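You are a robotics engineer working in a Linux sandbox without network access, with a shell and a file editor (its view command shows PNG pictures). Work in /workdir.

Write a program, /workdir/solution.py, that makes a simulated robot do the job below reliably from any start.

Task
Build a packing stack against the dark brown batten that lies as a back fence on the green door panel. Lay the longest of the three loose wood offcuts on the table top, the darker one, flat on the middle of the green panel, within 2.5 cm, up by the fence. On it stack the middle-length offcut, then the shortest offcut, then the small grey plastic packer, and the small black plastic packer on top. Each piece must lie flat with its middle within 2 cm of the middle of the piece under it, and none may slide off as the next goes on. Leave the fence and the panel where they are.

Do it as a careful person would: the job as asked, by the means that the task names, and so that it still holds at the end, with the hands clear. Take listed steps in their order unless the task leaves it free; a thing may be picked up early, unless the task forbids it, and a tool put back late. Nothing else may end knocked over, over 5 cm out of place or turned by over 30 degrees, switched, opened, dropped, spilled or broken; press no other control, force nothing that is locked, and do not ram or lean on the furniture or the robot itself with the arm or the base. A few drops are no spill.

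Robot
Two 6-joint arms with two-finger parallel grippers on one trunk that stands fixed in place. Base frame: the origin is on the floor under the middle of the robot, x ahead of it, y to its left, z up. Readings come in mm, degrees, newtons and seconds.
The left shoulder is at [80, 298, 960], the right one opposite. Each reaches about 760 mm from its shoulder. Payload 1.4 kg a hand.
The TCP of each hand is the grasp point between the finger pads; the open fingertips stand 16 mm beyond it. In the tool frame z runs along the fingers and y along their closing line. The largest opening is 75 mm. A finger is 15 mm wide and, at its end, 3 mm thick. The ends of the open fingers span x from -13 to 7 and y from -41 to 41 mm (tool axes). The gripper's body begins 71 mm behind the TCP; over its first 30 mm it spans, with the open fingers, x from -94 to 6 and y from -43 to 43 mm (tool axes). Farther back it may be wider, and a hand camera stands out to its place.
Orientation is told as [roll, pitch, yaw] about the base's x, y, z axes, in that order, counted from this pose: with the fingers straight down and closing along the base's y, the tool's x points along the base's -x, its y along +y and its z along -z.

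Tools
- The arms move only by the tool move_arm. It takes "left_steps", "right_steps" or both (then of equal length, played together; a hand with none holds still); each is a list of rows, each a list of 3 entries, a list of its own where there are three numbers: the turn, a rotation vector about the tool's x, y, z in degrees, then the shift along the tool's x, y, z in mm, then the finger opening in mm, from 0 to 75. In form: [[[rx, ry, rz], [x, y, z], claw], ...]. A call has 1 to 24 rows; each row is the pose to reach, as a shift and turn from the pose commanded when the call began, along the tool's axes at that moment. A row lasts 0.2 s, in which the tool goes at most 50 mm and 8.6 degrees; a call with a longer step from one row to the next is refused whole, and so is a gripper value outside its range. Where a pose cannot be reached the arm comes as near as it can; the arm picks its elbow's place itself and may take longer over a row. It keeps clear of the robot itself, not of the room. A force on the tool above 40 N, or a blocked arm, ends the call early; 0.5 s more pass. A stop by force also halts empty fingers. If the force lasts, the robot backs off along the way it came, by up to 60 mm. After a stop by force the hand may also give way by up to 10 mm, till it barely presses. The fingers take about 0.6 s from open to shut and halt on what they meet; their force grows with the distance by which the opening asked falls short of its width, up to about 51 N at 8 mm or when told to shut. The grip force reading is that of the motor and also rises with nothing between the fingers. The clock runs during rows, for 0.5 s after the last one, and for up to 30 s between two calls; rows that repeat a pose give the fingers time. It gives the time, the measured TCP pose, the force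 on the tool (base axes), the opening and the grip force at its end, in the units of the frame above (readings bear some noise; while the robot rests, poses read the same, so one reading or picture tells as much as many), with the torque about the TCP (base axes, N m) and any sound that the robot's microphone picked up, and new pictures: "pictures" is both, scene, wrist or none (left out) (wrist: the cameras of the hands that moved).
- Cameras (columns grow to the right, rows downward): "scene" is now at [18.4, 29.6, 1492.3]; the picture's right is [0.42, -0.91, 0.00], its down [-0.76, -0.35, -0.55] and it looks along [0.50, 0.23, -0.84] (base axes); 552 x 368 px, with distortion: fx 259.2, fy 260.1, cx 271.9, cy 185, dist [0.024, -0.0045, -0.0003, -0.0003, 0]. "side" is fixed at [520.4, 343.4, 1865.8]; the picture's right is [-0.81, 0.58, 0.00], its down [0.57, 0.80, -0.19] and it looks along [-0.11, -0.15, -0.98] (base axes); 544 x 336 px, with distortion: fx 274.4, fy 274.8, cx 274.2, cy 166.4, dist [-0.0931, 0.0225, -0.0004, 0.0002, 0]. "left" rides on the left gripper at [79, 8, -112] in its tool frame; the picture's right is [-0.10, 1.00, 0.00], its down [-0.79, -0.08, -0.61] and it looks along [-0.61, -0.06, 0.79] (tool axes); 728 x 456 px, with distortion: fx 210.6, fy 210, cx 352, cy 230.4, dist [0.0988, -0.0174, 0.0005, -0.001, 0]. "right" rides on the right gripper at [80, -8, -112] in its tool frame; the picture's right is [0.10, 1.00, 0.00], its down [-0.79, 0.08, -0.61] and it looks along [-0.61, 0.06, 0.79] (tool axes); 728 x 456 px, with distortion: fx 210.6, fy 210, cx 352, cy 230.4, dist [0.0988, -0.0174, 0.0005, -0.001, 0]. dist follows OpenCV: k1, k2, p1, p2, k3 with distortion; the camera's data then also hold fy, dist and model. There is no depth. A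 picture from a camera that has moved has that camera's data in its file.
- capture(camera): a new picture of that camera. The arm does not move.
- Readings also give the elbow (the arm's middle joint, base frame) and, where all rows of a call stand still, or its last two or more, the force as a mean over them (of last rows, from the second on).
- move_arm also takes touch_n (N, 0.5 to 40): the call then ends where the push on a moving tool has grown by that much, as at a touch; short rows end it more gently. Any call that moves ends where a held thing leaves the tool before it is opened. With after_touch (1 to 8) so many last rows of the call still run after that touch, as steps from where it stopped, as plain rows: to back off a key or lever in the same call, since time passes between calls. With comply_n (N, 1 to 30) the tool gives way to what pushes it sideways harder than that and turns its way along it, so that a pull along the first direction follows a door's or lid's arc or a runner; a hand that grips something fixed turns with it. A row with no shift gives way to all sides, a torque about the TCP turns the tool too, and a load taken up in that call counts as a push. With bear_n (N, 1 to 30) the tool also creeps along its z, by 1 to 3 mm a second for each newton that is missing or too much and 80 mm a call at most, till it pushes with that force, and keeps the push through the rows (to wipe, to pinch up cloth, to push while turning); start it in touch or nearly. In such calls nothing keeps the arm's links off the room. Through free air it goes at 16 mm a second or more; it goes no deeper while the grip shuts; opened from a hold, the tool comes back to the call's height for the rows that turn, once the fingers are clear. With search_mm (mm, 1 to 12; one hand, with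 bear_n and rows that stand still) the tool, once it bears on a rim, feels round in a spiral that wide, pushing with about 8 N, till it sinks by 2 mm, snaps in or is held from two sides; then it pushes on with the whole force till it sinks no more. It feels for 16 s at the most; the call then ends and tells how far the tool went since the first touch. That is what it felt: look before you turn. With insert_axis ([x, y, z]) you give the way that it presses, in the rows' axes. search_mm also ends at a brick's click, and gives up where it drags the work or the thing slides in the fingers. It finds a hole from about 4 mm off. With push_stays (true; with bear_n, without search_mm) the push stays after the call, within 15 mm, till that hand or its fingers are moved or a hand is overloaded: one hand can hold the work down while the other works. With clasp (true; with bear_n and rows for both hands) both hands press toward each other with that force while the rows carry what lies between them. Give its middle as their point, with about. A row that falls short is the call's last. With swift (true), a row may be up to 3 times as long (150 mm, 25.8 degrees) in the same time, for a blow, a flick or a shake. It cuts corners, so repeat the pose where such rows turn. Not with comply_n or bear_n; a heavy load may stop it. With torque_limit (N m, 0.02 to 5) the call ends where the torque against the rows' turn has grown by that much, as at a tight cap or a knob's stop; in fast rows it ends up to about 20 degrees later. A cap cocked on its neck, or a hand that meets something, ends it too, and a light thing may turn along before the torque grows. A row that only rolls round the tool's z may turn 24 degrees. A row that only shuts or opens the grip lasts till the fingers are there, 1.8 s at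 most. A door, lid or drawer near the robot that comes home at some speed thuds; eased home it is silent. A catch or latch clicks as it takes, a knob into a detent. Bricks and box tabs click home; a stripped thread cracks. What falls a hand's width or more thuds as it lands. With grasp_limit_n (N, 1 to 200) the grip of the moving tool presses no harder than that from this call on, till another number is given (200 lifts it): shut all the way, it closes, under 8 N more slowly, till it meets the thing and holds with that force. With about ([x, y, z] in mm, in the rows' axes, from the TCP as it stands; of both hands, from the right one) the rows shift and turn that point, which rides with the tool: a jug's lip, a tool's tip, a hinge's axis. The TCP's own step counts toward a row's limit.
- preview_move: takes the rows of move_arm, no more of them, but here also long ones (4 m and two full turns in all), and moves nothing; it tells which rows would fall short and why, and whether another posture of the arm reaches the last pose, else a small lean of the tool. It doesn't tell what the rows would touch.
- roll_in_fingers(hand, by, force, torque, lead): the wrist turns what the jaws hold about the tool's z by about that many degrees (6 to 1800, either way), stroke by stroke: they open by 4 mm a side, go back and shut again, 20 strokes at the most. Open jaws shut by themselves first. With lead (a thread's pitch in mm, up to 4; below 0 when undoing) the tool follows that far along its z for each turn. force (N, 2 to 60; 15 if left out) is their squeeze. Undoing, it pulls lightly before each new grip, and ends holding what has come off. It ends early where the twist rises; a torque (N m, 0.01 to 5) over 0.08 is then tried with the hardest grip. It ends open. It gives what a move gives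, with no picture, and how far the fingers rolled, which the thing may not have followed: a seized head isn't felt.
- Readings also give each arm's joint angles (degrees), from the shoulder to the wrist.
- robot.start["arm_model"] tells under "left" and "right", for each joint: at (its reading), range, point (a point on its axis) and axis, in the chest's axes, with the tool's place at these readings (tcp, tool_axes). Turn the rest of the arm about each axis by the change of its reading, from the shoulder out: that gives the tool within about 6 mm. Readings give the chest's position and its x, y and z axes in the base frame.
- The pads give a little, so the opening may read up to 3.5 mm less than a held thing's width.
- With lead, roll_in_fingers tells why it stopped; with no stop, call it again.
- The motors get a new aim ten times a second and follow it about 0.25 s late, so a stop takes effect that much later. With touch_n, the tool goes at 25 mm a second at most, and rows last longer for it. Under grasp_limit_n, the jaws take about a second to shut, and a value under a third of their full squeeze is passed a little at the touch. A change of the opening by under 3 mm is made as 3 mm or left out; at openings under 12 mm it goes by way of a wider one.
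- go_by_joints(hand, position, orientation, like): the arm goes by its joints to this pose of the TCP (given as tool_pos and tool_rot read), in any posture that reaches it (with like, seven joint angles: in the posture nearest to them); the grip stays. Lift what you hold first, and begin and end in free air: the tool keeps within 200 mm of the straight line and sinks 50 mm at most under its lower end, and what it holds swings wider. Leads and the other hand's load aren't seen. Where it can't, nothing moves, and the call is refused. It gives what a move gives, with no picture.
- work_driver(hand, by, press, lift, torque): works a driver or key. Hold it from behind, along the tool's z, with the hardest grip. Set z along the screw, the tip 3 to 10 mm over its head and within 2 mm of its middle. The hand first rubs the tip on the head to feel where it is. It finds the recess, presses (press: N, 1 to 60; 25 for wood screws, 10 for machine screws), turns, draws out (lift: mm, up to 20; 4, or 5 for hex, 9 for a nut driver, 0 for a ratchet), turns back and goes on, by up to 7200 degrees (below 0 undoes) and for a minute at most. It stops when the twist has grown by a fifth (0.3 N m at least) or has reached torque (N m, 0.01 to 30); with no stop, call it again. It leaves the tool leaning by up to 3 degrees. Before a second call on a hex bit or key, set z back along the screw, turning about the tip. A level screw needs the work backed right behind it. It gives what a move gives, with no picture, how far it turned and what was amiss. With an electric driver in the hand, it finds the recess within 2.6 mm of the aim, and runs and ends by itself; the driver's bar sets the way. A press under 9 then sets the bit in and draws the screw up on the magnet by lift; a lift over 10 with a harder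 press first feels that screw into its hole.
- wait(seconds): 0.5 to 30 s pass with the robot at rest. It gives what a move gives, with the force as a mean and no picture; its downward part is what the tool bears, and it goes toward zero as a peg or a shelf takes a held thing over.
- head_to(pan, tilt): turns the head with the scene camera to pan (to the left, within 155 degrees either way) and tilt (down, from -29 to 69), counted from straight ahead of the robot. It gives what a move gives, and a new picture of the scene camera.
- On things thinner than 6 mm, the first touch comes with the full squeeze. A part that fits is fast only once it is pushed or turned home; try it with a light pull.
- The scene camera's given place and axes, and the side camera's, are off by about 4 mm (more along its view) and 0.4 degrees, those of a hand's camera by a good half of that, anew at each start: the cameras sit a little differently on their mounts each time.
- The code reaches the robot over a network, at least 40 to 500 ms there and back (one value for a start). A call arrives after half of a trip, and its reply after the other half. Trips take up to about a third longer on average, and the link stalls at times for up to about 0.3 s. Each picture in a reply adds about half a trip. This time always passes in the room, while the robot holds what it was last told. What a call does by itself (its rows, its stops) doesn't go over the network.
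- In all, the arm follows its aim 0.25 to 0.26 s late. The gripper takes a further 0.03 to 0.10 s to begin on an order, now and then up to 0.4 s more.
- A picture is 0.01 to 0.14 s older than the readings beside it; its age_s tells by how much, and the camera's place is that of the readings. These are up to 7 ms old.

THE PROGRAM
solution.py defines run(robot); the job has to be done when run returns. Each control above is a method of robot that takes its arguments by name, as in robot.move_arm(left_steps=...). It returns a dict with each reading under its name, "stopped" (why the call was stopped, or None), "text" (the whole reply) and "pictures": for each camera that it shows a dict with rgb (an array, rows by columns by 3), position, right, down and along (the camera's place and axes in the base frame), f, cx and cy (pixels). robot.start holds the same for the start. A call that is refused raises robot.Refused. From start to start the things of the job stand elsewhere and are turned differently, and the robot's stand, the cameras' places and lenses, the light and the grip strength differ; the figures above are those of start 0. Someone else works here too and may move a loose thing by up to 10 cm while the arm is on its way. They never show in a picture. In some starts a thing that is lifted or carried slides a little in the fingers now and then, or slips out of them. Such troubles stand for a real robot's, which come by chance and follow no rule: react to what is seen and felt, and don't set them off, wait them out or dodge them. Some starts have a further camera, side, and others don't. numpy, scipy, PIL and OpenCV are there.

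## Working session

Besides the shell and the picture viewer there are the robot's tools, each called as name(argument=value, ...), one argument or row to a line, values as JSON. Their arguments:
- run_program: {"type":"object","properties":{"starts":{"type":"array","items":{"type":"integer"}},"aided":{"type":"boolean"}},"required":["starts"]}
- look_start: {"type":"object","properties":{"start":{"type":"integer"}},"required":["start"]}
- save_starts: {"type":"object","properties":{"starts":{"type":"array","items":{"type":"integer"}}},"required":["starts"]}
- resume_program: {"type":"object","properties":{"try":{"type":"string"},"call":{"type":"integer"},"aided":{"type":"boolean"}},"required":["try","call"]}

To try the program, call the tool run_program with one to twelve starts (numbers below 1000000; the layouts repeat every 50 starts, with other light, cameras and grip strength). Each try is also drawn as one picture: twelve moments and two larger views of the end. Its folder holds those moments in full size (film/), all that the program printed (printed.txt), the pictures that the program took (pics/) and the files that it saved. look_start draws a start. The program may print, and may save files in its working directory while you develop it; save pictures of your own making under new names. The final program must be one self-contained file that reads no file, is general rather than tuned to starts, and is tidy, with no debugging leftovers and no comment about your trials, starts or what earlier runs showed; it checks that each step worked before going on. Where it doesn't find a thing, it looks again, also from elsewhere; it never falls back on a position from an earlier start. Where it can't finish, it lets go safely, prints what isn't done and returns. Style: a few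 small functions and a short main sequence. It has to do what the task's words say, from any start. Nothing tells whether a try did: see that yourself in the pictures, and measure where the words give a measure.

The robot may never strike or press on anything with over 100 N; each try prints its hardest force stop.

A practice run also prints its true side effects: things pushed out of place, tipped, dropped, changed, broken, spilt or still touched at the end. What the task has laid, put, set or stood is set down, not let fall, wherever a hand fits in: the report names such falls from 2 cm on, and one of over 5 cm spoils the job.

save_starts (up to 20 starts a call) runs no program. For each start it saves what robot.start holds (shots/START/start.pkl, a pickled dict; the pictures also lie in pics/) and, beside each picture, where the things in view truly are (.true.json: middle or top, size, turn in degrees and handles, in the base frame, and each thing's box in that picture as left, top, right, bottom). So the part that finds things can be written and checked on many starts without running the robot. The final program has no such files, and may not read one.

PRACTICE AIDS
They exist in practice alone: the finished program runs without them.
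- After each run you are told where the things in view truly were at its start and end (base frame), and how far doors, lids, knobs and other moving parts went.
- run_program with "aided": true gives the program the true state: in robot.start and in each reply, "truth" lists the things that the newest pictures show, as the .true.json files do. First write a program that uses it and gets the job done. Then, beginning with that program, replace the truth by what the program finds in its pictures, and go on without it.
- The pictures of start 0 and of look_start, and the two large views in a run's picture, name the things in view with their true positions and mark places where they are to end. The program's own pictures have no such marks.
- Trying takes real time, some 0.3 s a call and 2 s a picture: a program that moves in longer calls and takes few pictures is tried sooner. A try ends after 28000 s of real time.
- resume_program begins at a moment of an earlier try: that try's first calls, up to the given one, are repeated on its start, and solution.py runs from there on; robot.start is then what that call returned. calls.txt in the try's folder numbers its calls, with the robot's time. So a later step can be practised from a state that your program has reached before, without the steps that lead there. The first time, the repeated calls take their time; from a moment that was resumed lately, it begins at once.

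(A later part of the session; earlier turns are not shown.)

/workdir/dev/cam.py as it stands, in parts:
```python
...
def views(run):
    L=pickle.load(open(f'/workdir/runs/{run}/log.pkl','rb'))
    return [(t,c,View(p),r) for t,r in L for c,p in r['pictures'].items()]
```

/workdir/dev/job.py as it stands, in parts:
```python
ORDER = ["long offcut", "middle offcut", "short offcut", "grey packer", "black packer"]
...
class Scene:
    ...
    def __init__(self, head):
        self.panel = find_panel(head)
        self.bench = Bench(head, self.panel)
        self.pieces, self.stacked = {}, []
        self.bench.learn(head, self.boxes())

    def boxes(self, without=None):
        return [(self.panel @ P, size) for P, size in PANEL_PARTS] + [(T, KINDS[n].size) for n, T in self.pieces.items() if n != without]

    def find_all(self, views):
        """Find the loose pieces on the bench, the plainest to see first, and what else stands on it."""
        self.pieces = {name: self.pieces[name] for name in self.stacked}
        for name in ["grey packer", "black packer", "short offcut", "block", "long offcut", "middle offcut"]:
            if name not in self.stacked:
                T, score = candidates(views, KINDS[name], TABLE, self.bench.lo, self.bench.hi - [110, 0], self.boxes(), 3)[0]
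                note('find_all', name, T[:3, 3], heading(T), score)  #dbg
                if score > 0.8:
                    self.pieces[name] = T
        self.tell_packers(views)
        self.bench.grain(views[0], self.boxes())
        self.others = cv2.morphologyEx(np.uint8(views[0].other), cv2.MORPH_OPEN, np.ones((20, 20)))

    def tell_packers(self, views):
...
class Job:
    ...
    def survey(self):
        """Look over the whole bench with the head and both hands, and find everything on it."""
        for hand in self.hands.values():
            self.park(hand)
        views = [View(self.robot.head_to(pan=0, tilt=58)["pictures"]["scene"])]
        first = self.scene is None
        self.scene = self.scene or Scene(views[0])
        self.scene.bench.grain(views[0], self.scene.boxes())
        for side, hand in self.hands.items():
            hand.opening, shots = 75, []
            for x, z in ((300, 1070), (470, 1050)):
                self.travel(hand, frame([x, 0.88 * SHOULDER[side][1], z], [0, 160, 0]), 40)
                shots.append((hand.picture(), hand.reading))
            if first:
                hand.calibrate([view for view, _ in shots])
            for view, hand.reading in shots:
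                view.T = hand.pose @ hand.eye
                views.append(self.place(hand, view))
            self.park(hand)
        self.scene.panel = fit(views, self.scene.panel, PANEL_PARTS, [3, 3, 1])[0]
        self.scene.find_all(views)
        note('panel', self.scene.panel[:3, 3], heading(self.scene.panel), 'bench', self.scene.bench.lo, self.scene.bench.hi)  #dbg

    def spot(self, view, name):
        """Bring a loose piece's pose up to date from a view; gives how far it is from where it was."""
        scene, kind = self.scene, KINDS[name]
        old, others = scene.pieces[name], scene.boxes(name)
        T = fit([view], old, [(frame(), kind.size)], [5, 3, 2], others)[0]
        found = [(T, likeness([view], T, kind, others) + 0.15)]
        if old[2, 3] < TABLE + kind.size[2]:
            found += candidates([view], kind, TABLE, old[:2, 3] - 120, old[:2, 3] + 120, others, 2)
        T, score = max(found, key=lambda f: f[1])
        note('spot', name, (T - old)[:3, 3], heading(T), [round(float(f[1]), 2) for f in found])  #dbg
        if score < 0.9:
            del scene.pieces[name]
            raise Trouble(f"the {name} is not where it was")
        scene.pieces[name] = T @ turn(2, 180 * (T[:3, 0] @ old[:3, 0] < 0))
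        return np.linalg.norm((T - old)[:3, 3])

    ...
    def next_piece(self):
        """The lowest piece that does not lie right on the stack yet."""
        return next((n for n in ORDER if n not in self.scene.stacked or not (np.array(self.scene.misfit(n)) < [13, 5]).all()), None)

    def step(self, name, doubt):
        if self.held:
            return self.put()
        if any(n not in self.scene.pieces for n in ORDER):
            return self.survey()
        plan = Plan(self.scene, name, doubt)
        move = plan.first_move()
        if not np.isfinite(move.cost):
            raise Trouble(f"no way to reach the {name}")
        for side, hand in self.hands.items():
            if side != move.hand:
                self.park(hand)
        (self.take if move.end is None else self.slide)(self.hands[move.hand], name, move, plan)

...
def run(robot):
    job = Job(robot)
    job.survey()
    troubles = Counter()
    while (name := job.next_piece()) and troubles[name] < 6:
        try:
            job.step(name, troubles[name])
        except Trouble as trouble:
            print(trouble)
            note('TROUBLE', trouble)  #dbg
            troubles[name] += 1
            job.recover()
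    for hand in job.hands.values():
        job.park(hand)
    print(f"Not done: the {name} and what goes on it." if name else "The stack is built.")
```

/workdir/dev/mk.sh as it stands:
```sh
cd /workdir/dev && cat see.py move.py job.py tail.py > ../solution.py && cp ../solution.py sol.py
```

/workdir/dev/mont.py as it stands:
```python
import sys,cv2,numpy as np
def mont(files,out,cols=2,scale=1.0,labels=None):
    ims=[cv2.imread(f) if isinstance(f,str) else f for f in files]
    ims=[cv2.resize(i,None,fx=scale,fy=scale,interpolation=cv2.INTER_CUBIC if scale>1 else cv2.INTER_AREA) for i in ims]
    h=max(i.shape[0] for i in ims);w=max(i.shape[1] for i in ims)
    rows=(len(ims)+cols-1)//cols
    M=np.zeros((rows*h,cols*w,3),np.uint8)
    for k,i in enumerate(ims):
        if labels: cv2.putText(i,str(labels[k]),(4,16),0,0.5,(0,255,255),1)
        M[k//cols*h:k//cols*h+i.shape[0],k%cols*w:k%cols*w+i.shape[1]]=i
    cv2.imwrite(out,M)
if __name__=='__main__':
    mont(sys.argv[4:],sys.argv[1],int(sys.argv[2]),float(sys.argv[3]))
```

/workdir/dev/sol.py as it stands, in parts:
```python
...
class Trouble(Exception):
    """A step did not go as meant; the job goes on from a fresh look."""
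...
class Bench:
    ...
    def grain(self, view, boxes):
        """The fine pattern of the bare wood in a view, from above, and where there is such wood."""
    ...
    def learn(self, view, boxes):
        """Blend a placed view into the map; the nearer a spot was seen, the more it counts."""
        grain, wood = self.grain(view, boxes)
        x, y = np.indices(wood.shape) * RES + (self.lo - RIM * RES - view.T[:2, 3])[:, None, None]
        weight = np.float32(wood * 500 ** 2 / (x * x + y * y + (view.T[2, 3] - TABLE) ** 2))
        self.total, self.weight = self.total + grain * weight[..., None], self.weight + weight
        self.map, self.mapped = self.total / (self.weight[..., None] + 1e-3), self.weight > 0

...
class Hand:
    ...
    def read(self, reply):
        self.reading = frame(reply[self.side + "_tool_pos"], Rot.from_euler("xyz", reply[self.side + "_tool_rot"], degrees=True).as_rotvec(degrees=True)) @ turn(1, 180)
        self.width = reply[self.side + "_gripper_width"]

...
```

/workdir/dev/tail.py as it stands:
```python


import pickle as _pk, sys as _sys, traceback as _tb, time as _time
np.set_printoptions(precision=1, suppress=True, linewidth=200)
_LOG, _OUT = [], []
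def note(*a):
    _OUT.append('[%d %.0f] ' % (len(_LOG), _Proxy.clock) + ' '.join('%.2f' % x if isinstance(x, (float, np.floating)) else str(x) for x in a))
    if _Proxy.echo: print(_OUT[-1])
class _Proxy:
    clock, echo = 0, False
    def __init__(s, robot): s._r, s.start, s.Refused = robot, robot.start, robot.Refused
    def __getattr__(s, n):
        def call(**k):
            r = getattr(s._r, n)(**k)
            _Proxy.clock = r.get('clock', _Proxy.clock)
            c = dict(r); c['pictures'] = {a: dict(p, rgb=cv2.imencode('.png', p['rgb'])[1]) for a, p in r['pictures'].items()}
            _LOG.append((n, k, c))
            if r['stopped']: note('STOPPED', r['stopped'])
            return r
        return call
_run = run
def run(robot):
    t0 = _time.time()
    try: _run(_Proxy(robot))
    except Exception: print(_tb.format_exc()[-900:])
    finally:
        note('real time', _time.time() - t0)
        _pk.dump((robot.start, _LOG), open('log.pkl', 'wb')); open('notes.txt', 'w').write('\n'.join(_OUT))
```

run_program(
  starts=[3,8,2],
  aided=true,
)

```text
start 3: the program ran to its end; ended at 10 s after 5 calls; force stops 0; side effects: none; picture: runs/007_start3/film.png
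truly, at the start (base frame, mm): oak offcut middle [395.0, 339.0, 809.0], turned -90.0 degrees; small door middle [464.0, 64.0, 808.0], turned 2.0 degrees; plywood offcut middle [463.0, 320.0, 809.0], turned -90.0 degrees; pine offcut middle [428.0, -319.0, 809.0], turned -90.0 degrees; packer middle [502.0, -188.0, 805.0], turned -90.0 degrees; packer middle [556.0, -296.0, 805.0], turned -90.0 degrees; first old screw head middle [362.0, 121.0, 851.0], turned to -0.0 degrees (shut 0.0, open 360.0); old batten middle [462.0, 125.0, 833.0], turned 2.0 degrees; sanding block middle [404.0, -460.0, 815.0], turned -160.0 degrees
truly, at the end (base frame, mm): oak offcut middle [395.0, 339.0, 809.0], turned -90.0 degrees; small door middle [464.0, 64.0, 808.0], turned 2.0 degrees; plywood offcut middle [463.0, 320.0, 809.0], turned -90.0 degrees; pine offcut middle [428.0, -319.0, 809.0], turned -90.0 degrees; packer middle [502.0, -188.0, 805.0], turned -90.0 degrees; packer middle [556.0, -296.0, 805.0], turned -90.0 degrees
truly, parts that move: first old screw head turns from 0 (shut) to 360 (open) degrees: -0 at the start, -0 to -0 on the way, -0 at the end
Traceback (most recent call last):
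  File "solution.py", line 931, in run
    try: _run(_Proxy(robot))
         ~~~~^^^^^^^^^^^^^^^
  File "solution.py", line 895, in run
    job.survey()
    ~~~~~~~~~~^^
  File "solution.py", line 738, in survey
    self.travel(hand, frame([x, 0.88 * SHOULDER[side][1], z], [0, 160, 0]), 40)
    ~~~~~~~~~~~^^^^^^^^^^^^^^^^^^^^^^^^^^^^^^^^^^^^^^^^^^^^^^^^^^^^^^^^^^^^^^^^
  File "solution.py", line 717, in travel
    path[:, 2, 3] += smooth(24 - clearance(self.scene.heights(self.held and self.held[1], 24, walls=False), path, cloud))
                                           ~~~~~~~~~~~~~~~~~~^^^^^^^^^^^^^^^^^^^^^^^^^^^^^^^^^^^^^^^^^^^^^
  File "solution.py", line 573, in heights
    k, m = np.add(self.others.shape, [i, j])
                  ^^^^^^^^^^^
AttributeError: 'Scene' object has no attribute 'others'

start 8: the program ran to its end; ended at 13 s after 5 calls; force stops 0; side effects: none; picture: runs/007_start8/film.png
truly, at the start (base frame, mm): oak offcut middle [344.0, 304.0, 809.0], turned -90.0 degrees; small door middle [396.0, -55.0, 808.0], turned 80.0 degrees; plywood offcut middle [438.0, 211.0, 809.0], turned -90.0 degrees; pine offcut middle [296.0, -298.0, 809.0], turned -90.0 degrees; packer middle [511.0, -457.0, 805.0], turned -90.0 degrees; packer middle [719.0, -402.0, 805.0], turned -90.0 degrees; second old screw head middle [354.0, 54.0, 851.0], turned to -0.0 degrees (shut 0.0, open 360.0); first old screw head middle [318.0, -143.0, 851.0], turned to -0.0 degrees (shut 0.0, open 360.0); old batten middle [336.0, -44.0, 833.0], turned 80.0 degrees; sanding block middle [400.0, -553.0, 815.0], turned -160.0 degrees
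truly, at the end (base frame, mm): oak offcut middle [344.0, 304.0, 809.0], turned -90.0 degrees; small door middle [396.0, -55.0, 808.0], turned 80.0 degrees; plywood offcut middle [438.0, 211.0, 809.0], turned -90.0 degrees; pine offcut middle [296.0, -298.0, 809.0], turned -90.0 degrees; packer middle [511.0, -457.0, 805.0], turned -90.0 degrees; packer middle [719.0, -402.0, 805.0], turned -90.0 degrees; first old screw head middle [318.0, -143.0, 851.0], turned to -0.0 degrees (shut 0.0, open 360.0)
truly, parts that move: second old screw head turns from 0 (shut) to 360 (open) degrees: -0 at the start, -0 to -0 on the way, -0 at the end; first old screw head turns from 0 (shut) to 360 (open) degrees: -0 at the start, -0 to -0 on the way, -0 at the end
Traceback (most recent call last):
  File "solution.py", line 931, in run
    try: _run(_Proxy(robot))
         ~~~~^^^^^^^^^^^^^^^
  File "solution.py", line 895, in run
    job.survey()
    ~~~~~~~~~~^^
  File "solution.py", line 738, in survey
    self.travel(hand, frame([x, 0.88 * SHOULDER[side][1], z], [0, 160, 0]), 40)
    ~~~~~~~~~~~^^^^^^^^^^^^^^^^^^^^^^^^^^^^^^^^^^^^^^^^^^^^^^^^^^^^^^^^^^^^^^^^
  File "solution.py", line 717, in travel
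    path[:, 2, 3] += smooth(24 - clearance(self.scene.heights(self.held and self.held[1], 24, walls=False), path, cloud))
                                           ~~~~~~~~~~~~~~~~~~^^^^^^^^^^^^^^^^^^^^^^^^^^^^^^^^^^^^^^^^^^^^^
  File "solution.py", line 573, in heights
    k, m = np.add(self.others.shape, [i, j])
                  ^^^^^^^^^^^
AttributeError: 'Scene' object has no attribute 'others'

start 2: the program ran to its end; ended at 12 s after 5 calls; force stops 0; side effects: none; picture: runs/007_start2/film.png
truly, at the start (base frame, mm): oak offcut middle [465.0, 282.0, 809.0], turned -90.0 degrees; small door middle [375.0, -93.0, 808.0], turned 2.0 degrees; plywood offcut middle [531.0, 255.0, 809.0], turned -90.0 degrees; pine offcut middle [308.0, -324.0, 809.0], turned -90.0 degrees; packer middle [405.0, -380.0, 805.0], turned -90.0 degrees; packer middle [663.0, -319.0, 805.0], turned -90.0 degrees; first old screw head middle [273.0, -36.0, 851.0], turned to -0.0 degrees (shut 0.0, open 360.0); old batten middle [373.0, -32.0, 833.0], turned 2.0 degrees; second old screw head middle [473.0, -29.0, 851.0], turned to -0.0 degrees (shut 0.0, open 360.0); sanding block middle [350.0, -562.0, 815.0], turned -160.0 degrees; pot of worktop oil middle [650.0, -50.0, 833.0], turned -90.0 degrees
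truly, at the end (base frame, mm): oak offcut middle [465.0, 282.0, 809.0], turned -90.0 degrees; small door middle [375.0, -93.0, 808.0], turned 2.0 degrees; plywood offcut middle [531.0, 255.0, 809.0], turned -90.0 degrees; pine offcut middle [308.0, -324.0, 809.0], turned -90.0 degrees; packer middle [405.0, -380.0, 805.0], turned -90.0 degrees; packer middle [663.0, -319.0, 805.0], turned -90.0 degrees
truly, parts that move: first old screw head turns from 0 (shut) to 360 (open) degrees: -0 at the start, -0 to -0 on the way, -0 at the end; second old screw head turns from 0 (shut) to 360 (open) degrees: -0 at the start, -0 to -0 on the way, -0 at the end
Traceback (most recent call last):
  File "solution.py", line 931, in run
    try: _run(_Proxy(robot))
         ~~~~^^^^^^^^^^^^^^^
  File "solution.py", line 895, in run
    job.survey()
    ~~~~~~~~~~^^
  File "solution.py", line 738, in survey
    self.travel(hand, frame([x, 0.88 * SHOULDER[side][1], z], [0, 160, 0]), 40)
    ~~~~~~~~~~~^^^^^^^^^^^^^^^^^^^^^^^^^^^^^^^^^^^^^^^^^^^^^^^^^^^^^^^^^^^^^^^^
  File "solution.py", line 717, in travel
    path[:, 2, 3] += smooth(24 - clearance(self.scene.heights(self.held and self.held[1], 24, walls=False), path, cloud))
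                                           ~~~~~~~~~~~~~~~~~~^^^^^^^^^^^^^^^^^^^^^^^^^^^^^^^^^^^^^^^^^^^^^
  File "solution.py", line 573, in heights
    k, m = np.add(self.others.shape, [i, j])
                  ^^^^^^^^^^^
AttributeError: 'Scene' object has no attribute 'others'
```

```bash
cd /workdir/dev && python3 - <<'E'
s=open('job.py').read()
s=s.replace('''        self.bench.learn(head, self.boxes())

''','''        self.bench.learn(head, self.boxes())
        self.find_others(head)

    def find_others(self, head):
        """Mark where pots, tins and the like hide the bench."""
        self.bench.grain(head, self.boxes())
        self.others = cv2.morphologyEx(np.uint8(head.other), cv2.MORPH_OPEN, np.ones((20, 20)))

''',1)
s=s.replace('''        self.bench.grain(views[0], self.boxes())
        self.others = cv2.morphologyEx(np.uint8(views[0].other), cv2.MORPH_OPEN, np.ones((20, 20)))
''','''        self.find_others(views[0])
''')
s=s.replace("        self.scene.bench.grain(views[0], self.scene.boxes())\n","        self.scene.find_others(views[0])\n")
open('job.py','w').write(s)
t=open('tail.py').read()
t=t.replace("print(_tb.format_exc()[-900:])","note(_tb.format_exc()); print(_tb.format_exc()[-300:])")
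open('tail.py','w').write(t)
E
sh mk.sh
```

```text
(no output)
```

run_program(
  starts=[3],
  aided=true,
)

```text
start 3: the program did not end by itself; ended at 13990 s after 2976 calls; force stops 0; side effects: none; picture: runs/008_start3/film.png
truly, at the start (base frame, mm): oak offcut middle [395.0, 339.0, 809.0], turned -90.0 degrees; small door middle [464.0, 64.0, 808.0], turned 2.0 degrees; plywood offcut middle [463.0, 320.0, 809.0], turned -90.0 degrees; pine offcut middle [428.0, -319.0, 809.0], turned -90.0 degrees; packer middle [502.0, -188.0, 805.0], turned -90.0 degrees; packer middle [556.0, -296.0, 805.0], turned -90.0 degrees; first old screw head middle [362.0, 121.0, 851.0], turned to -0.0 degrees (shut 0.0, open 360.0); old batten middle [462.0, 125.0, 833.0], turned 2.0 degrees; sanding block middle [404.0, -460.0, 815.0], turned -160.0 degrees
truly, at the end (base frame, mm): oak offcut middle [474.0, 77.0, 825.0], turned -179.0 degrees; small door middle [464.0, 64.0, 808.0], turned 2.0 degrees; plywood offcut middle [463.0, 320.0, 809.0], turned -90.0 degrees; pine offcut middle [428.0, -319.0, 809.0], turned -90.0 degrees; packer middle [502.0, -188.0, 805.0], turned -90.0 degrees; packer middle [556.0, -296.0, 805.0], turned -90.0 degrees; second old screw head middle [563.0, 134.0, 851.0], turned to -15.9 degrees (shut 0.0, open 360.0); old batten middle [463.0, 130.0, 833.0], turned 2.0 degrees; paint pot middle [780.0, 220.0, 833.0], turned -90.0 degrees; pot of worktop oil middle [750.0, 0.0, 833.0], turned -90.0 degrees; tin of enamel middle [910.0, 330.0, 862.0], turned -104.0 degrees; sanding block middle [404.0, -460.0, 815.0], turned -160.0 degrees
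truly, parts that move: first old screw head turns from 0 (shut) to 360 (open) degrees: -0 at the start, -0 to -0 on the way, 0 at the end; second old screw head turns from 0 (shut) to 360 (open) degrees: -0 at the start, -15.9 to -0 on the way, -15.9 at the end
the long offcut is not where it was
the long offcut is not where it was
the long offcut is not where it was
the long offcut is not where it was
```

```bash
cd /workdir; ls runs/008_start3 | head; ls runs/008_start3/pics | wc -l; du -sh runs/008_start3; head -60 runs/008_start3/calls.txt | cut -c1-160
```

```text
calls.txt
film
film.png
pics
printed.txt
solution.py
2226
514M	runs/008_start3
1 1.0 s move_arm
2 4.5 s move_arm
3 5.5 s move_arm
4 9.1 s move_arm
5 10.2 s head_to
6 13.6 s move_arm
7 13.7 s capture
8 16.9 s move_arm
9 16.9 s capture
10 21.5 s move_arm
11 26.2 s move_arm
12 29.2 s move_arm
13 29.3 s capture
14 32.5 s move_arm
15 32.5 s capture
16 37.1 s move_arm
17 42.5 s move_arm
18 43.6 s move_arm
19 78.8 s move_arm
20 78.9 s capture
21 80.9 s move_arm
22 81.8 s move_arm
23 81.8 s capture
24 83.6 s move_arm
25 84.4 s move_arm
26 85.8 s move_arm
27 85.8 s capture
28 87.6 s move_arm
29 88.6 s move_arm
30 94.0 s move_arm
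31 95.0 s head_to
32 98.1 s move_arm
33 98.1 s capture
34 101.4 s move_arm
35 101.4 s capture
36 105.6 s move_arm
37 110.3 s move_arm
38 113.3 s move_arm
39 113.4 s capture
40 116.6 s move_arm
41 116.7 s capture
42 120.9 s move_arm
43 126.4 s move_arm
44 127.4 s move_arm
45 162.7 s move_arm
46 162.8 s capture
47 164.9 s move_arm
48 165.6 s move_arm
49 166.4 s move_arm
50 167.1 s move_arm
51 167.9 s move_arm
52 167.9 s capture
53 169.5 s move_arm
54 170.2 s move_arm
55 171.6 s move_arm
56 171.7 s capture
57 173.4 s move_arm
58 174.4 s move_arm
59 179.8 s move_arm
60 180.8 s head_to
```

```bash
cd /workdir && python3 dev/mont.py v/a.png 2 1.2 runs/008_start3/pics/020_left.png runs/008_start3/pics/023_left.png runs/008_start3/pics/027_left.png runs/008_start3/pics/056_left.png; cd runs/008_start3/pics && ls | awk -F_ '$1>260' | xargs rm -f; ls | grep png | tr '\n' ' '
```

```text
000_left.png 000_right.png 000_scene.png 000_side.png 006_scene.png 008_left.png 011_left.png 016_right.png 019_right.png 026_left.png 029_left.png 034_left.png 039_scene.png 041_left.png 044_left.png 049_right.png 052_right.png 059_left.png 065_left.png 070_left.png 074_scene.png 076_left.png 078_left.png 083_right.png 086_right.png 094_left.png 099_left.png 103_left.png 109_scene.png 111_left.png 113_left.png 118_right.png 120_right.png 127_left.png 131_left.png 135_left.png 139_left.png 143_left.png 149_left.png 159_left.png 165_scene.png 167_left.png 169_left.png 173_right.png 176_right.png 180_scene.png 182_left.png 184_left.png 188_right.png 190_right.png 194_scene.png 196_left.png 198_left.png 202_right.png 204_right.png 209_scene.png 211_left.png 213_left.png 217_right.png 219_right.png 223_scene.png 225_left.png 227_left.png 231_right.png 233_right.png 237_scene.png 239_left.png 241_left.png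 245_right.png 247_right.png 251_scene.png 253_left.png 255_left.png 259_right.png [ WARN:0@0.008] global loadsave.cpp:275 findDecoder imread_('runs/008_start3/pics/020_left.png'): can't open/read file: check file path/integrity
[ WARN:0@0.009] global loadsave.cpp:275 findDecoder imread_('runs/008_start3/pics/023_left.png'): can't open/read file: check file path/integrity
[ WARN:0@0.009] global loadsave.cpp:275 findDecoder imread_('runs/008_start3/pics/027_left.png'): can't open/read file: check file path/integrity
[ WARN:0@0.009] global loadsave.cpp:275 findDecoder imread_('runs/008_start3/pics/056_left.png'): can't open/read file: check file path/integrity
Traceback (most recent call last):
  File "/workdir/dev/mont.py", line 13, in <module>
    mont(sys.argv[4:],sys.argv[1],int(sys.argv[2]),float(sys.argv[3]))
    ~~~~^^^^^^^^^^^^^^^^^^^^^^^^^^^^^^^^^^^^^^^^^^^^^^^^^^^^^^^^^^^^^^
  File "/workdir/dev/mont.py", line 4, in mont
    ims=[cv2.resize(i,None,fx=scale,fy=scale,interpolation=cv2.INTER_CUBIC if scale>1 else cv2.INTER_AREA) for i in ims]
         ~~~~~~~~~~^^^^^^^^^^^^^^^^^^^^^^^^^^^^^^^^^^^^^^^^^^^^^^^^^^^^^^^^^^^^^^^^^^^^^^^^^^^^^^^^^^^^^^^
cv2.error: OpenCV(4.12.0) /io/opencv/modules/imgproc/src/resize.cpp:4208: error: (-215:Assertion failed) !ssize.empty() in function 'resize'
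```

View /workdir/v/a.png

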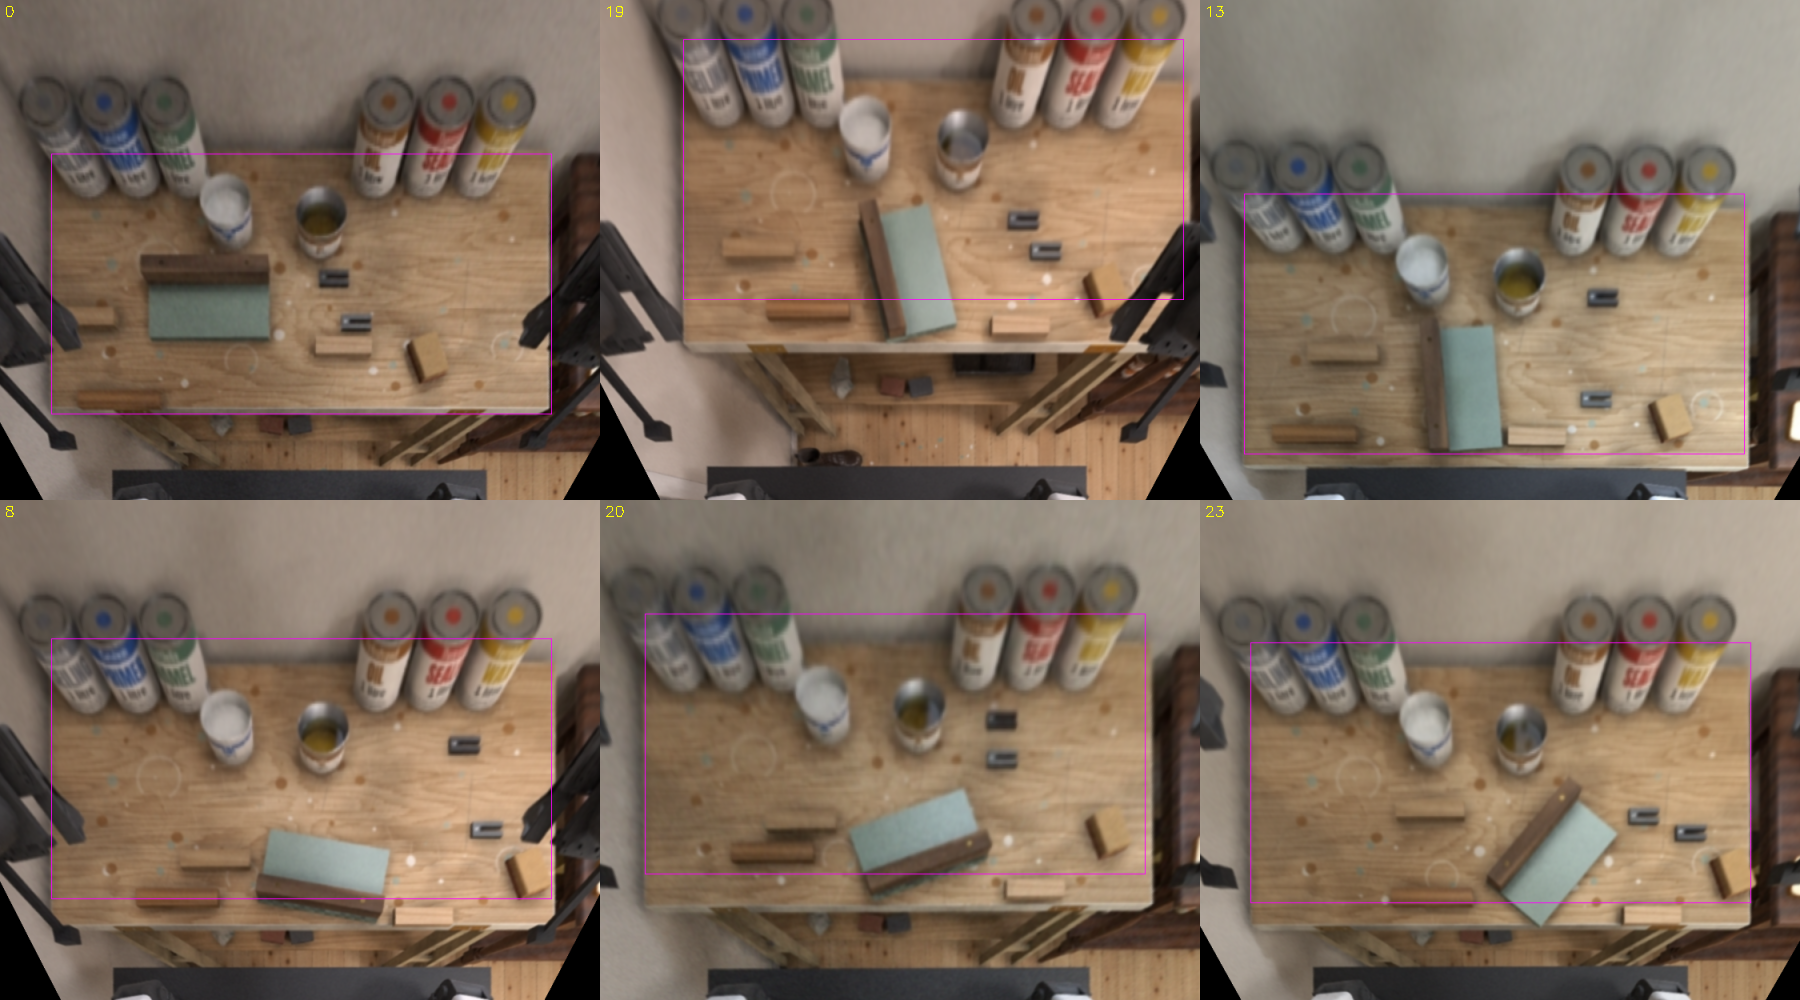

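```bash
cd /workdir && P=runs/008_start3/pics; python3 dev/mont.py v/c.png 3 0.85 $P/026_left.png $P/034_left.png $P/135_left.png $P/143_left.png $P/149_left.png $P/159_left.png
```

```text
(no output)
```

View /workdir/v/c.png

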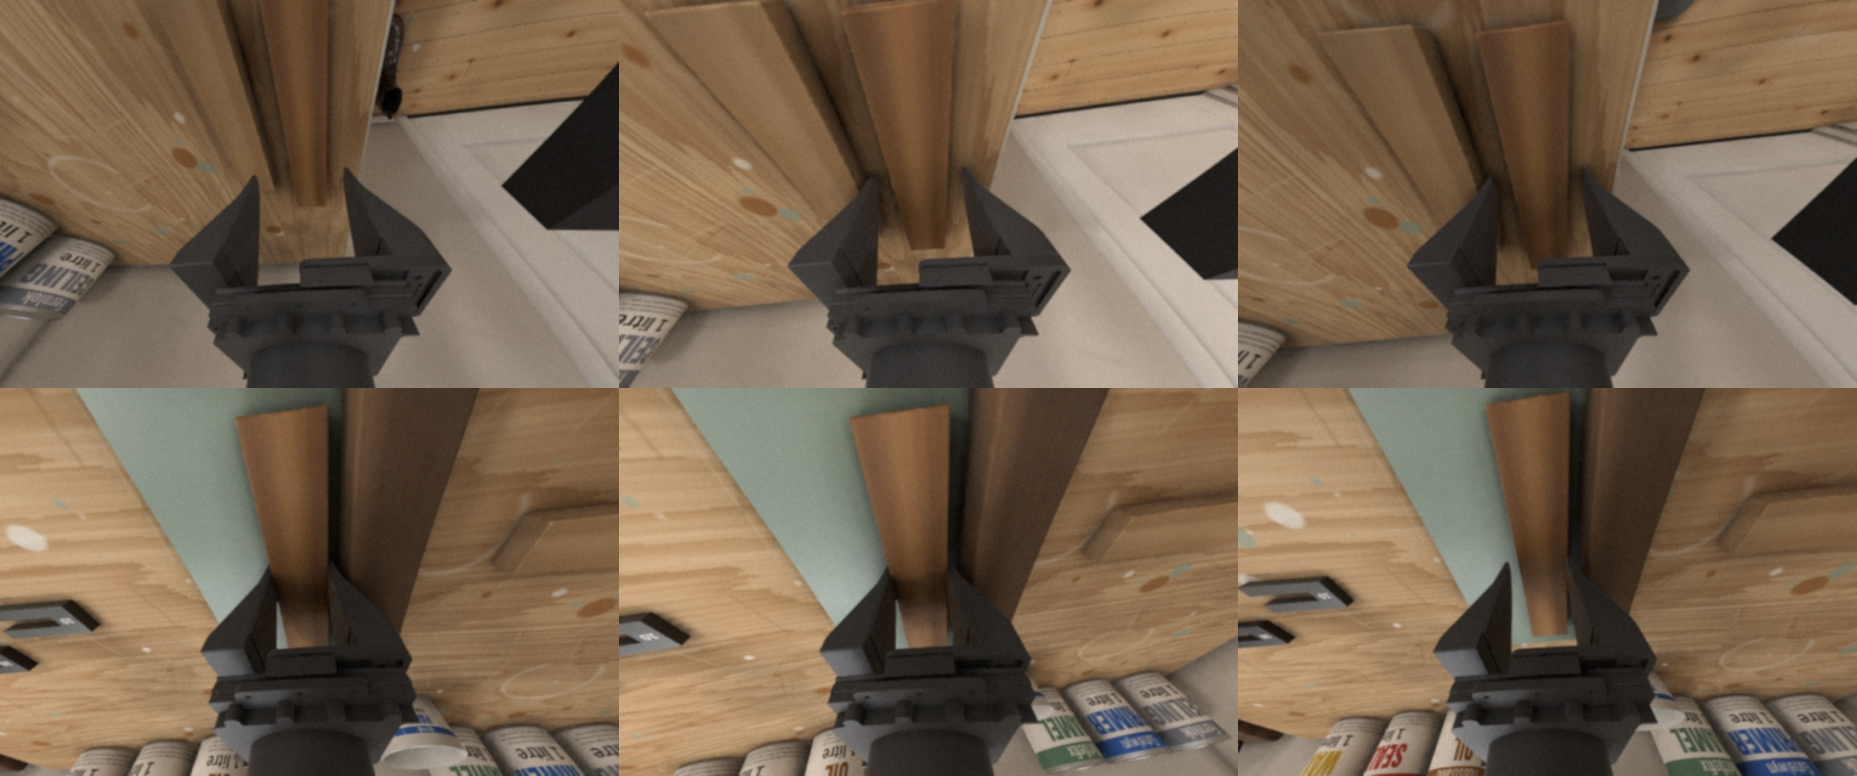

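```bash
cd /workdir/dev && python3 - <<'E'
s=open('job.py').read()
s=s.replace("if score < 0.9:","if score < 0.5:")
s=s.replace('''        if any(n not in self.scene.pieces for n in ORDER):
            return self.survey()
''','''        if name not in self.scene.pieces:
            self.survey()
        if name not in self.scene.pieces:
            raise Trouble(f"the {name} is nowhere in sight")
''')
s=s.replace('''    while (name := job.next_piece()) and troubles[name] < 6:
        try:''','''    for _ in range(40):
        name = job.next_piece()
        if name is None or troubles[name] > 3:
            break
        try:''')
open('job.py','w').write(s)
E
cat > tail.py <<'E'


import pickle as _pk, sys as _sys, traceback as _tb, time as _time
np.set_printoptions(precision=1, suppress=True, linewidth=200)
_LOG, _OUT, _SNAP, _T0 = [], [], [], _time.time()
_LIMIT = 1200
class _Stop(BaseException): pass
def note(*a):
    _OUT.append('[%d %.0f] ' % (len(_LOG), _Proxy.clock) + ' '.join('%.2f' % x if isinstance(x, (float, np.floating)) else str(x) for x in a))
    if _Proxy.echo: print(_OUT[-1])
class _Proxy:
    clock, echo = 0, False
    def __init__(s, robot): s._r, s.start, s.Refused = robot, robot.start, robot.Refused
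    def __getattr__(s, n):
        def call(**k):
            if _time.time() - _T0 > _LIMIT or len(_LOG) > 700: raise _Stop()
            r = getattr(s._r, n)(**k)
            _Proxy.clock = r.get('clock', _Proxy.clock)
            c = dict(r); c['pictures'] = {a: dict(p, rgb=cv2.imencode('.png', p['rgb'])[1]) for a, p in r['pictures'].items()}
            _LOG.append((n, k, c))
            if r['stopped']: note('STOPPED', r['stopped'])
            return r
        return call
_place = Job.place
def _snap(job, hand, view):
    v = _place(job, hand, view)
    _SNAP.append(dict(call=len(_LOG), side=hand.side, T=v.T.copy(), pose=hand.pose, reading=hand.reading, eye=hand.eye, width=hand.width, wood=v.wood, png=cv2.imencode('.png', v.rgb)[1], f=v.f, c=v.c, dist=v.dist,
                      panel=job.scene.panel, pieces=dict(job.scene.pieces), held=job.held and job.held[1:], truth=_LOG[-1][2].get('truth'), lo=job.scene.bench.lo))
    return v
Job.place = _snap
_run = run
def run(robot):
    try: _run(_Proxy(robot))
    except BaseException: note(_tb.format_exc()); print(_tb.format_exc()[-200:])
    finally:
        note('real time', _time.time() - _T0)
        _pk.dump((robot.start, _LOG), open('log.pkl', 'wb')); _pk.dump(_SNAP, open('snap.pkl', 'wb')); open('notes.txt', 'w').write('\n'.join(_OUT))
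E
sh mk.sh
```

```text
(no output)
```

run_program(
  starts=[3,8],
  aided=true,
)

```text
start 3: the program ran to its end; ended at 169 s after 83 calls; force stops 0; side effects: none; picture: runs/009_start3/film.png
truly, at the start (base frame, mm): oak offcut middle [395.0, 339.0, 809.0], turned -90.0 degrees; small door middle [464.0, 64.0, 808.0], turned 2.0 degrees; plywood offcut middle [463.0, 320.0, 809.0], turned -90.0 degrees; pine offcut middle [428.0, -319.0, 809.0], turned -90.0 degrees; packer middle [502.0, -188.0, 805.0], turned -90.0 degrees; packer middle [556.0, -296.0, 805.0], turned -90.0 degrees; first old screw head middle [362.0, 121.0, 851.0], turned to -0.0 degrees (shut 0.0, open 360.0); old batten middle [462.0, 125.0, 833.0], turned 2.0 degrees; sanding block middle [404.0, -460.0, 815.0], turned -160.0 degrees
truly, at the end (base frame, mm): oak offcut middle [468.0, 68.0, 825.0], turned -178.0 degrees; small door middle [464.0, 64.0, 808.0], turned 2.0 degrees; plywood offcut middle [463.0, 320.0, 809.0], turned -90.0 degrees; pine offcut middle [428.0, -319.0, 809.0], turned -90.0 degrees; packer middle [502.0, -188.0, 805.0], turned -90.0 degrees; packer middle [556.0, -296.0, 805.0], turned -90.0 degrees; first old screw head middle [362.0, 121.0, 851.0], turned to 0.0 degrees (shut 0.0, open 360.0); sanding block middle [404.0, -460.0, 815.0], turned -160.0 degrees
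truly, parts that move: first old screw head turns from 0 (shut) to 360 (open) degrees: -0 at the start, -0 to -0 on the way, 0 at the end; second old screw head turns from 0 (shut) to 360 (open) degrees: -0 at the start, -0 to -0 on the way, 0 at the end
the middle offcut has moved
the middle offcut has moved
the middle offcut has moved
the middle offcut has moved
Not done: the middle offcut and what goes on it.

start 8: the program ran to its end; ended at 704 s after 320 calls; force stops 0; side effects: offcut tipped; offcut doesn't lie flat; offcut doesn't lie flat; picture: runs/009_start8/film.png
truly, at the start (base frame, mm): oak offcut middle [344.0, 304.0, 809.0], turned -90.0 degrees; small door middle [396.0, -55.0, 808.0], turned 80.0 degrees; plywood offcut middle [438.0, 211.0, 809.0], turned -90.0 degrees; pine offcut middle [296.0, -298.0, 809.0], turned -90.0 degrees; packer middle [511.0, -457.0, 805.0], turned -90.0 degrees; packer middle [719.0, -402.0, 805.0], turned -90.0 degrees; second old screw head middle [354.0, 54.0, 851.0], turned to -0.0 degrees (shut 0.0, open 360.0); first old screw head middle [318.0, -143.0, 851.0], turned to -0.0 degrees (shut 0.0, open 360.0); old batten middle [336.0, -44.0, 833.0], turned 80.0 degrees; sanding block middle [400.0, -553.0, 815.0], turned -160.0 degrees
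truly, at the end (base frame, mm): oak offcut middle [390.0, -60.0, 825.0], turned 81.0 degrees; small door middle [396.0, -55.0, 808.0], turned 80.0 degrees; plywood offcut middle [378.0, -62.0, 852.0], turned 82.0 degrees; pine offcut middle [424.0, -70.0, 839.0], turned -102.0 degrees; packer middle [512.0, -46.0, 818.0], turned -33.0 degrees; packer middle [524.0, -67.0, 805.0], turned -100.0 degrees
truly, parts that move: second old screw head turns from 0 (shut) to 360 (open) degrees: -0 at the start, -0 to -0 on the way, -0 at the end; first old screw head turns from 0 (shut) to 360 (open) degrees: -0 at the start, -0 to -0 on the way, -0 at the end
the black packer is not where it was
the black packer is not where it was
the black packer is not where it was
the black packer is not where it was
Not done: the black packer and what goes on it.
```

```bash
cd /workdir; grep -v settle runs/009_start3/notes.txt | cut -c1-170 | head -75
```

```text
[9 17] mount [-0.9 -0.1  2.2]
[9 17] look left 0.51 [ 302.1  263.8 1073.9] [-0.5  0.6  2.1] [-0.5  0.6  2.1] 4.23
[9 17] look left 0.54 [ 468.4  263.4 1053.2] [ 0.6 -0.7  0.3] [ 0.1 -0.1  2.4] 3.86
[15 33] mount [-0.8 -1.1 -1.2]
[15 33] look right 0.60 [ 300.5 -263.3 1073.2] [ 4.2 -3.   3.5] [ 4.2 -3.   3.5] 2.48
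[15 33] look right 0.59 [ 473.6 -265.1 1056. ] [ 1.6  2.  -0.8] [ 5.8 -1.   2.7] 2.82
[18 45] find_all grey packer [ 565.4 -297.3  805. ] 91.06 1.96
[18 45] find_all black packer [ 509.6 -188.7  805. ] 90.98 1.70
[18 45] find_all short offcut [ 436.6 -321.8  809.5] 90.70 2.07
[18 45] find_all block [ 412.8 -464.6  815. ] 20.48 1.12
[18 45] find_all long offcut [395.1 337.5 809.5] 90.45 1.10
[18 45] find_all middle offcut [462.5 319.2 809.5] 89.67 1.22
[18 45] shades [-0.43, -0.4, -0.23, -0.25]
[18 45] panel [467.5  64.1 808. ] 2.20 bench [ 333.7 -576.3] [983.7 673.7]
[18 45] moves long offcut [(1.1, 'left', False), (inf, 'right', False)]
[18 45] aim 0.00 [395.1 334.  820.5] 70.00
[20 80] look left 0.71 [395.7 332.2 887.8] [-0.4  0.6 -0. ] [-0.3  1.3  2.3] 3.28
[20 80] spot long offcut [ 0.3 -1.8  0. ] 90.56 [1.3, 1.02, 0.94]
[20 80] aim 0.00 [395.4 332.2 820.5] 70.00
[24 84] look left 0.71 [396.6 332.3 861.6] [ 0.   2.1 -0.1] [-0.2  3.3  2.2] 3.28
[24 84] spot long offcut [0.1 1.6 0. ] 89.86 [1.16, 0.88, 0.58]
[24 84] aim 0.00 [395.5 333.8 820.5] 70.00
[28 88] look left 0.70 [395.  332.9 820. ] [0. 0. 0.] [-0.1  3.3  2.2] 3.28
[28 88] spot long offcut [-0.9  1.1  0. ] 90.37 [0.67, 0.92, 0.66]
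[28 88] grasp at [-0.4 -0.9 -0.5] 0.30
[29 90] width 41.30
[31 92] look left 0.75 [391.1 332.7 845. ] [-0.1 -2.1  0.2] [-0.2  1.2  2.4] 3.27
[31 92] load [ 0.7 -0.3 -0.7] [-1.9  2.3 -0.5] [0.9, 0.54] at [390.5 336.7 834. ]
[31 92] destination [467.4  68.1 825.5] 2.20 True
[31 92] aim 0.39 [460.9  66.8 837.4] 51.00
[34 100] look left 0.68 [460.2  65.5 875.6] [ 2.3 -5.4 -0.4] [ 3.5 -5.3  2. ] 3.87
[34 100] load [ 1.   0.2 -1.4] [ 0.8 -1.3  0.2] [0.84, 0.77] at [470.3  62.4 863.3]
[34 100] aim 0.39 [460.2  66.7 839. ] 51.00
[39 104] look left 0.70 [460.1  66.7 853.7] [-0.4 -1.  -1.3] [ 3.1 -6.3  0.8] 3.85
[39 104] load [-1.5  0.   1.8] [-1.9 -2.   0.1] [0.85, 0.85] at [465.4  67.  841.8]
[39 104] aim 0.20 [462.1  67.  836.3] 51.00
[43 108] release at [ 2.9 -1.3 -0.4] 0.85
[46 111] look left 0.69 [462.4  66.6 892.4] [-0.1  2.1  0.1] [ 3.1 -4.2  0.8] 3.85
[46 111] spot long offcut [-2.1  2.2  0. ] 2.23 [1.28]
[46 111] MISFIT long offcut 1.27 0.00 [468.4  68.9 825.5]
[46 111] moves middle offcut [(0.3, 'left', False), (inf, 'right', False)]
[46 111] aim 0.00 [462.5 315.6 820.5] 70.00
[48 117] look left 0.63 [462.4 313.9 880. ] [-3.7 -2.9  1.7] [ 0.6 -0.1  2.8] 3.12
[48 117] spot middle offcut [ 1.  -0.5  0. ] 90.67 [1.13, 0.85, 0.83]
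[48 117] aim 0.00 [463.6 315.2 820.5] 70.00
[51 120] look left 0.70 [462.6 316.2 861.1] [-0.1  1.9  0. ] [0.7 1.8 2.8] 3.12
[51 120] spot middle offcut [ 0.1 -7.9  0. ] 90.36 [1.14, 0.99, 0.69]
[51 120] aim 0.00 [463.6 307.3 820.5] 70.00
[59 127] look left 0.74 [463.4 307.  820.5] [ 0.1  0.2 -0.9] [0.8 2.  1.9] 3.31
[59 127] spot middle offcut [  0.2 -11.7   0. ] 89.70 [0.79, 0.62, 0.52]
[59 127] TROUBLE the middle offcut has moved
[60 129] moves middle offcut [(1.0, 'left', False), (inf, 'right', False)]
[60 129] aim 0.00 [463.8 302.6 820.5] 70.00
[63 140] look left 0.56 [463.  304.2 880.1] [0.3 2.7 3.4] [-0.5  0.7  5.3] 3.28
[63 140] spot middle offcut [-0.6 19.6  0. ] 90.50 [0.87, 1.25, 0.93]
[63 140] aim 0.00 [463.1 322.2 820.5] 70.00
[66 143] look left 0.72 [463.3 322.8 862.1] [-0.  -1.8 -2. ] [-0.  -0.7  3.3] 3.26
[66 143] spot middle offcut [0.5 0.8 0. ] 90.55 [1.53, 1.38, 0.73]
[66 143] aim 0.00 [463.7 323.  820.5] 70.00
[74 151] look left 0.75 [462.7 322.6 818.5] [0.  1.9 0. ] [0.  1.2 3.3] 3.26
[74 151] spot middle offcut [-89.   17.5   0. ] 88.19 [0.89, 1.17, 0.6]
[74 151] TROUBLE the middle offcut has moved
[75 153] moves middle offcut [(0.7, 'left', False), (inf, 'right', False)]
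[75 153] aim 0.00 [374.9 340.5 820.5] 70.00
[77 155] look left 0.63 [377.6 339.6 883. ] [-0.  -1.3  0.1] [ 0.  -0.2  3.3] 3.26
[77 155] spot middle offcut [-100.9   87.1    0. ] 0.89 [0.7, 0.96, 0.81]
[77 155] TROUBLE the middle offcut has moved
[78 158] moves middle offcut [(1.5, 'left', False), (inf, 'right', False)]
[78 158] aim 0.00 [232.9 423.5 820.5] 70.00
[80 162] look left 0.34 [232.9 423.6 885.8] [-0.9  7.1 -3.5] [-0.7  7.1 -0.2] 2.64
[80 162] spot middle offcut [-74.1 -56.5   0. ] 93.83 [0.57, 0.59, 0.58]
[80 162] TROUBLE the middle offcut has moved
[83 169] real time 329.54
```

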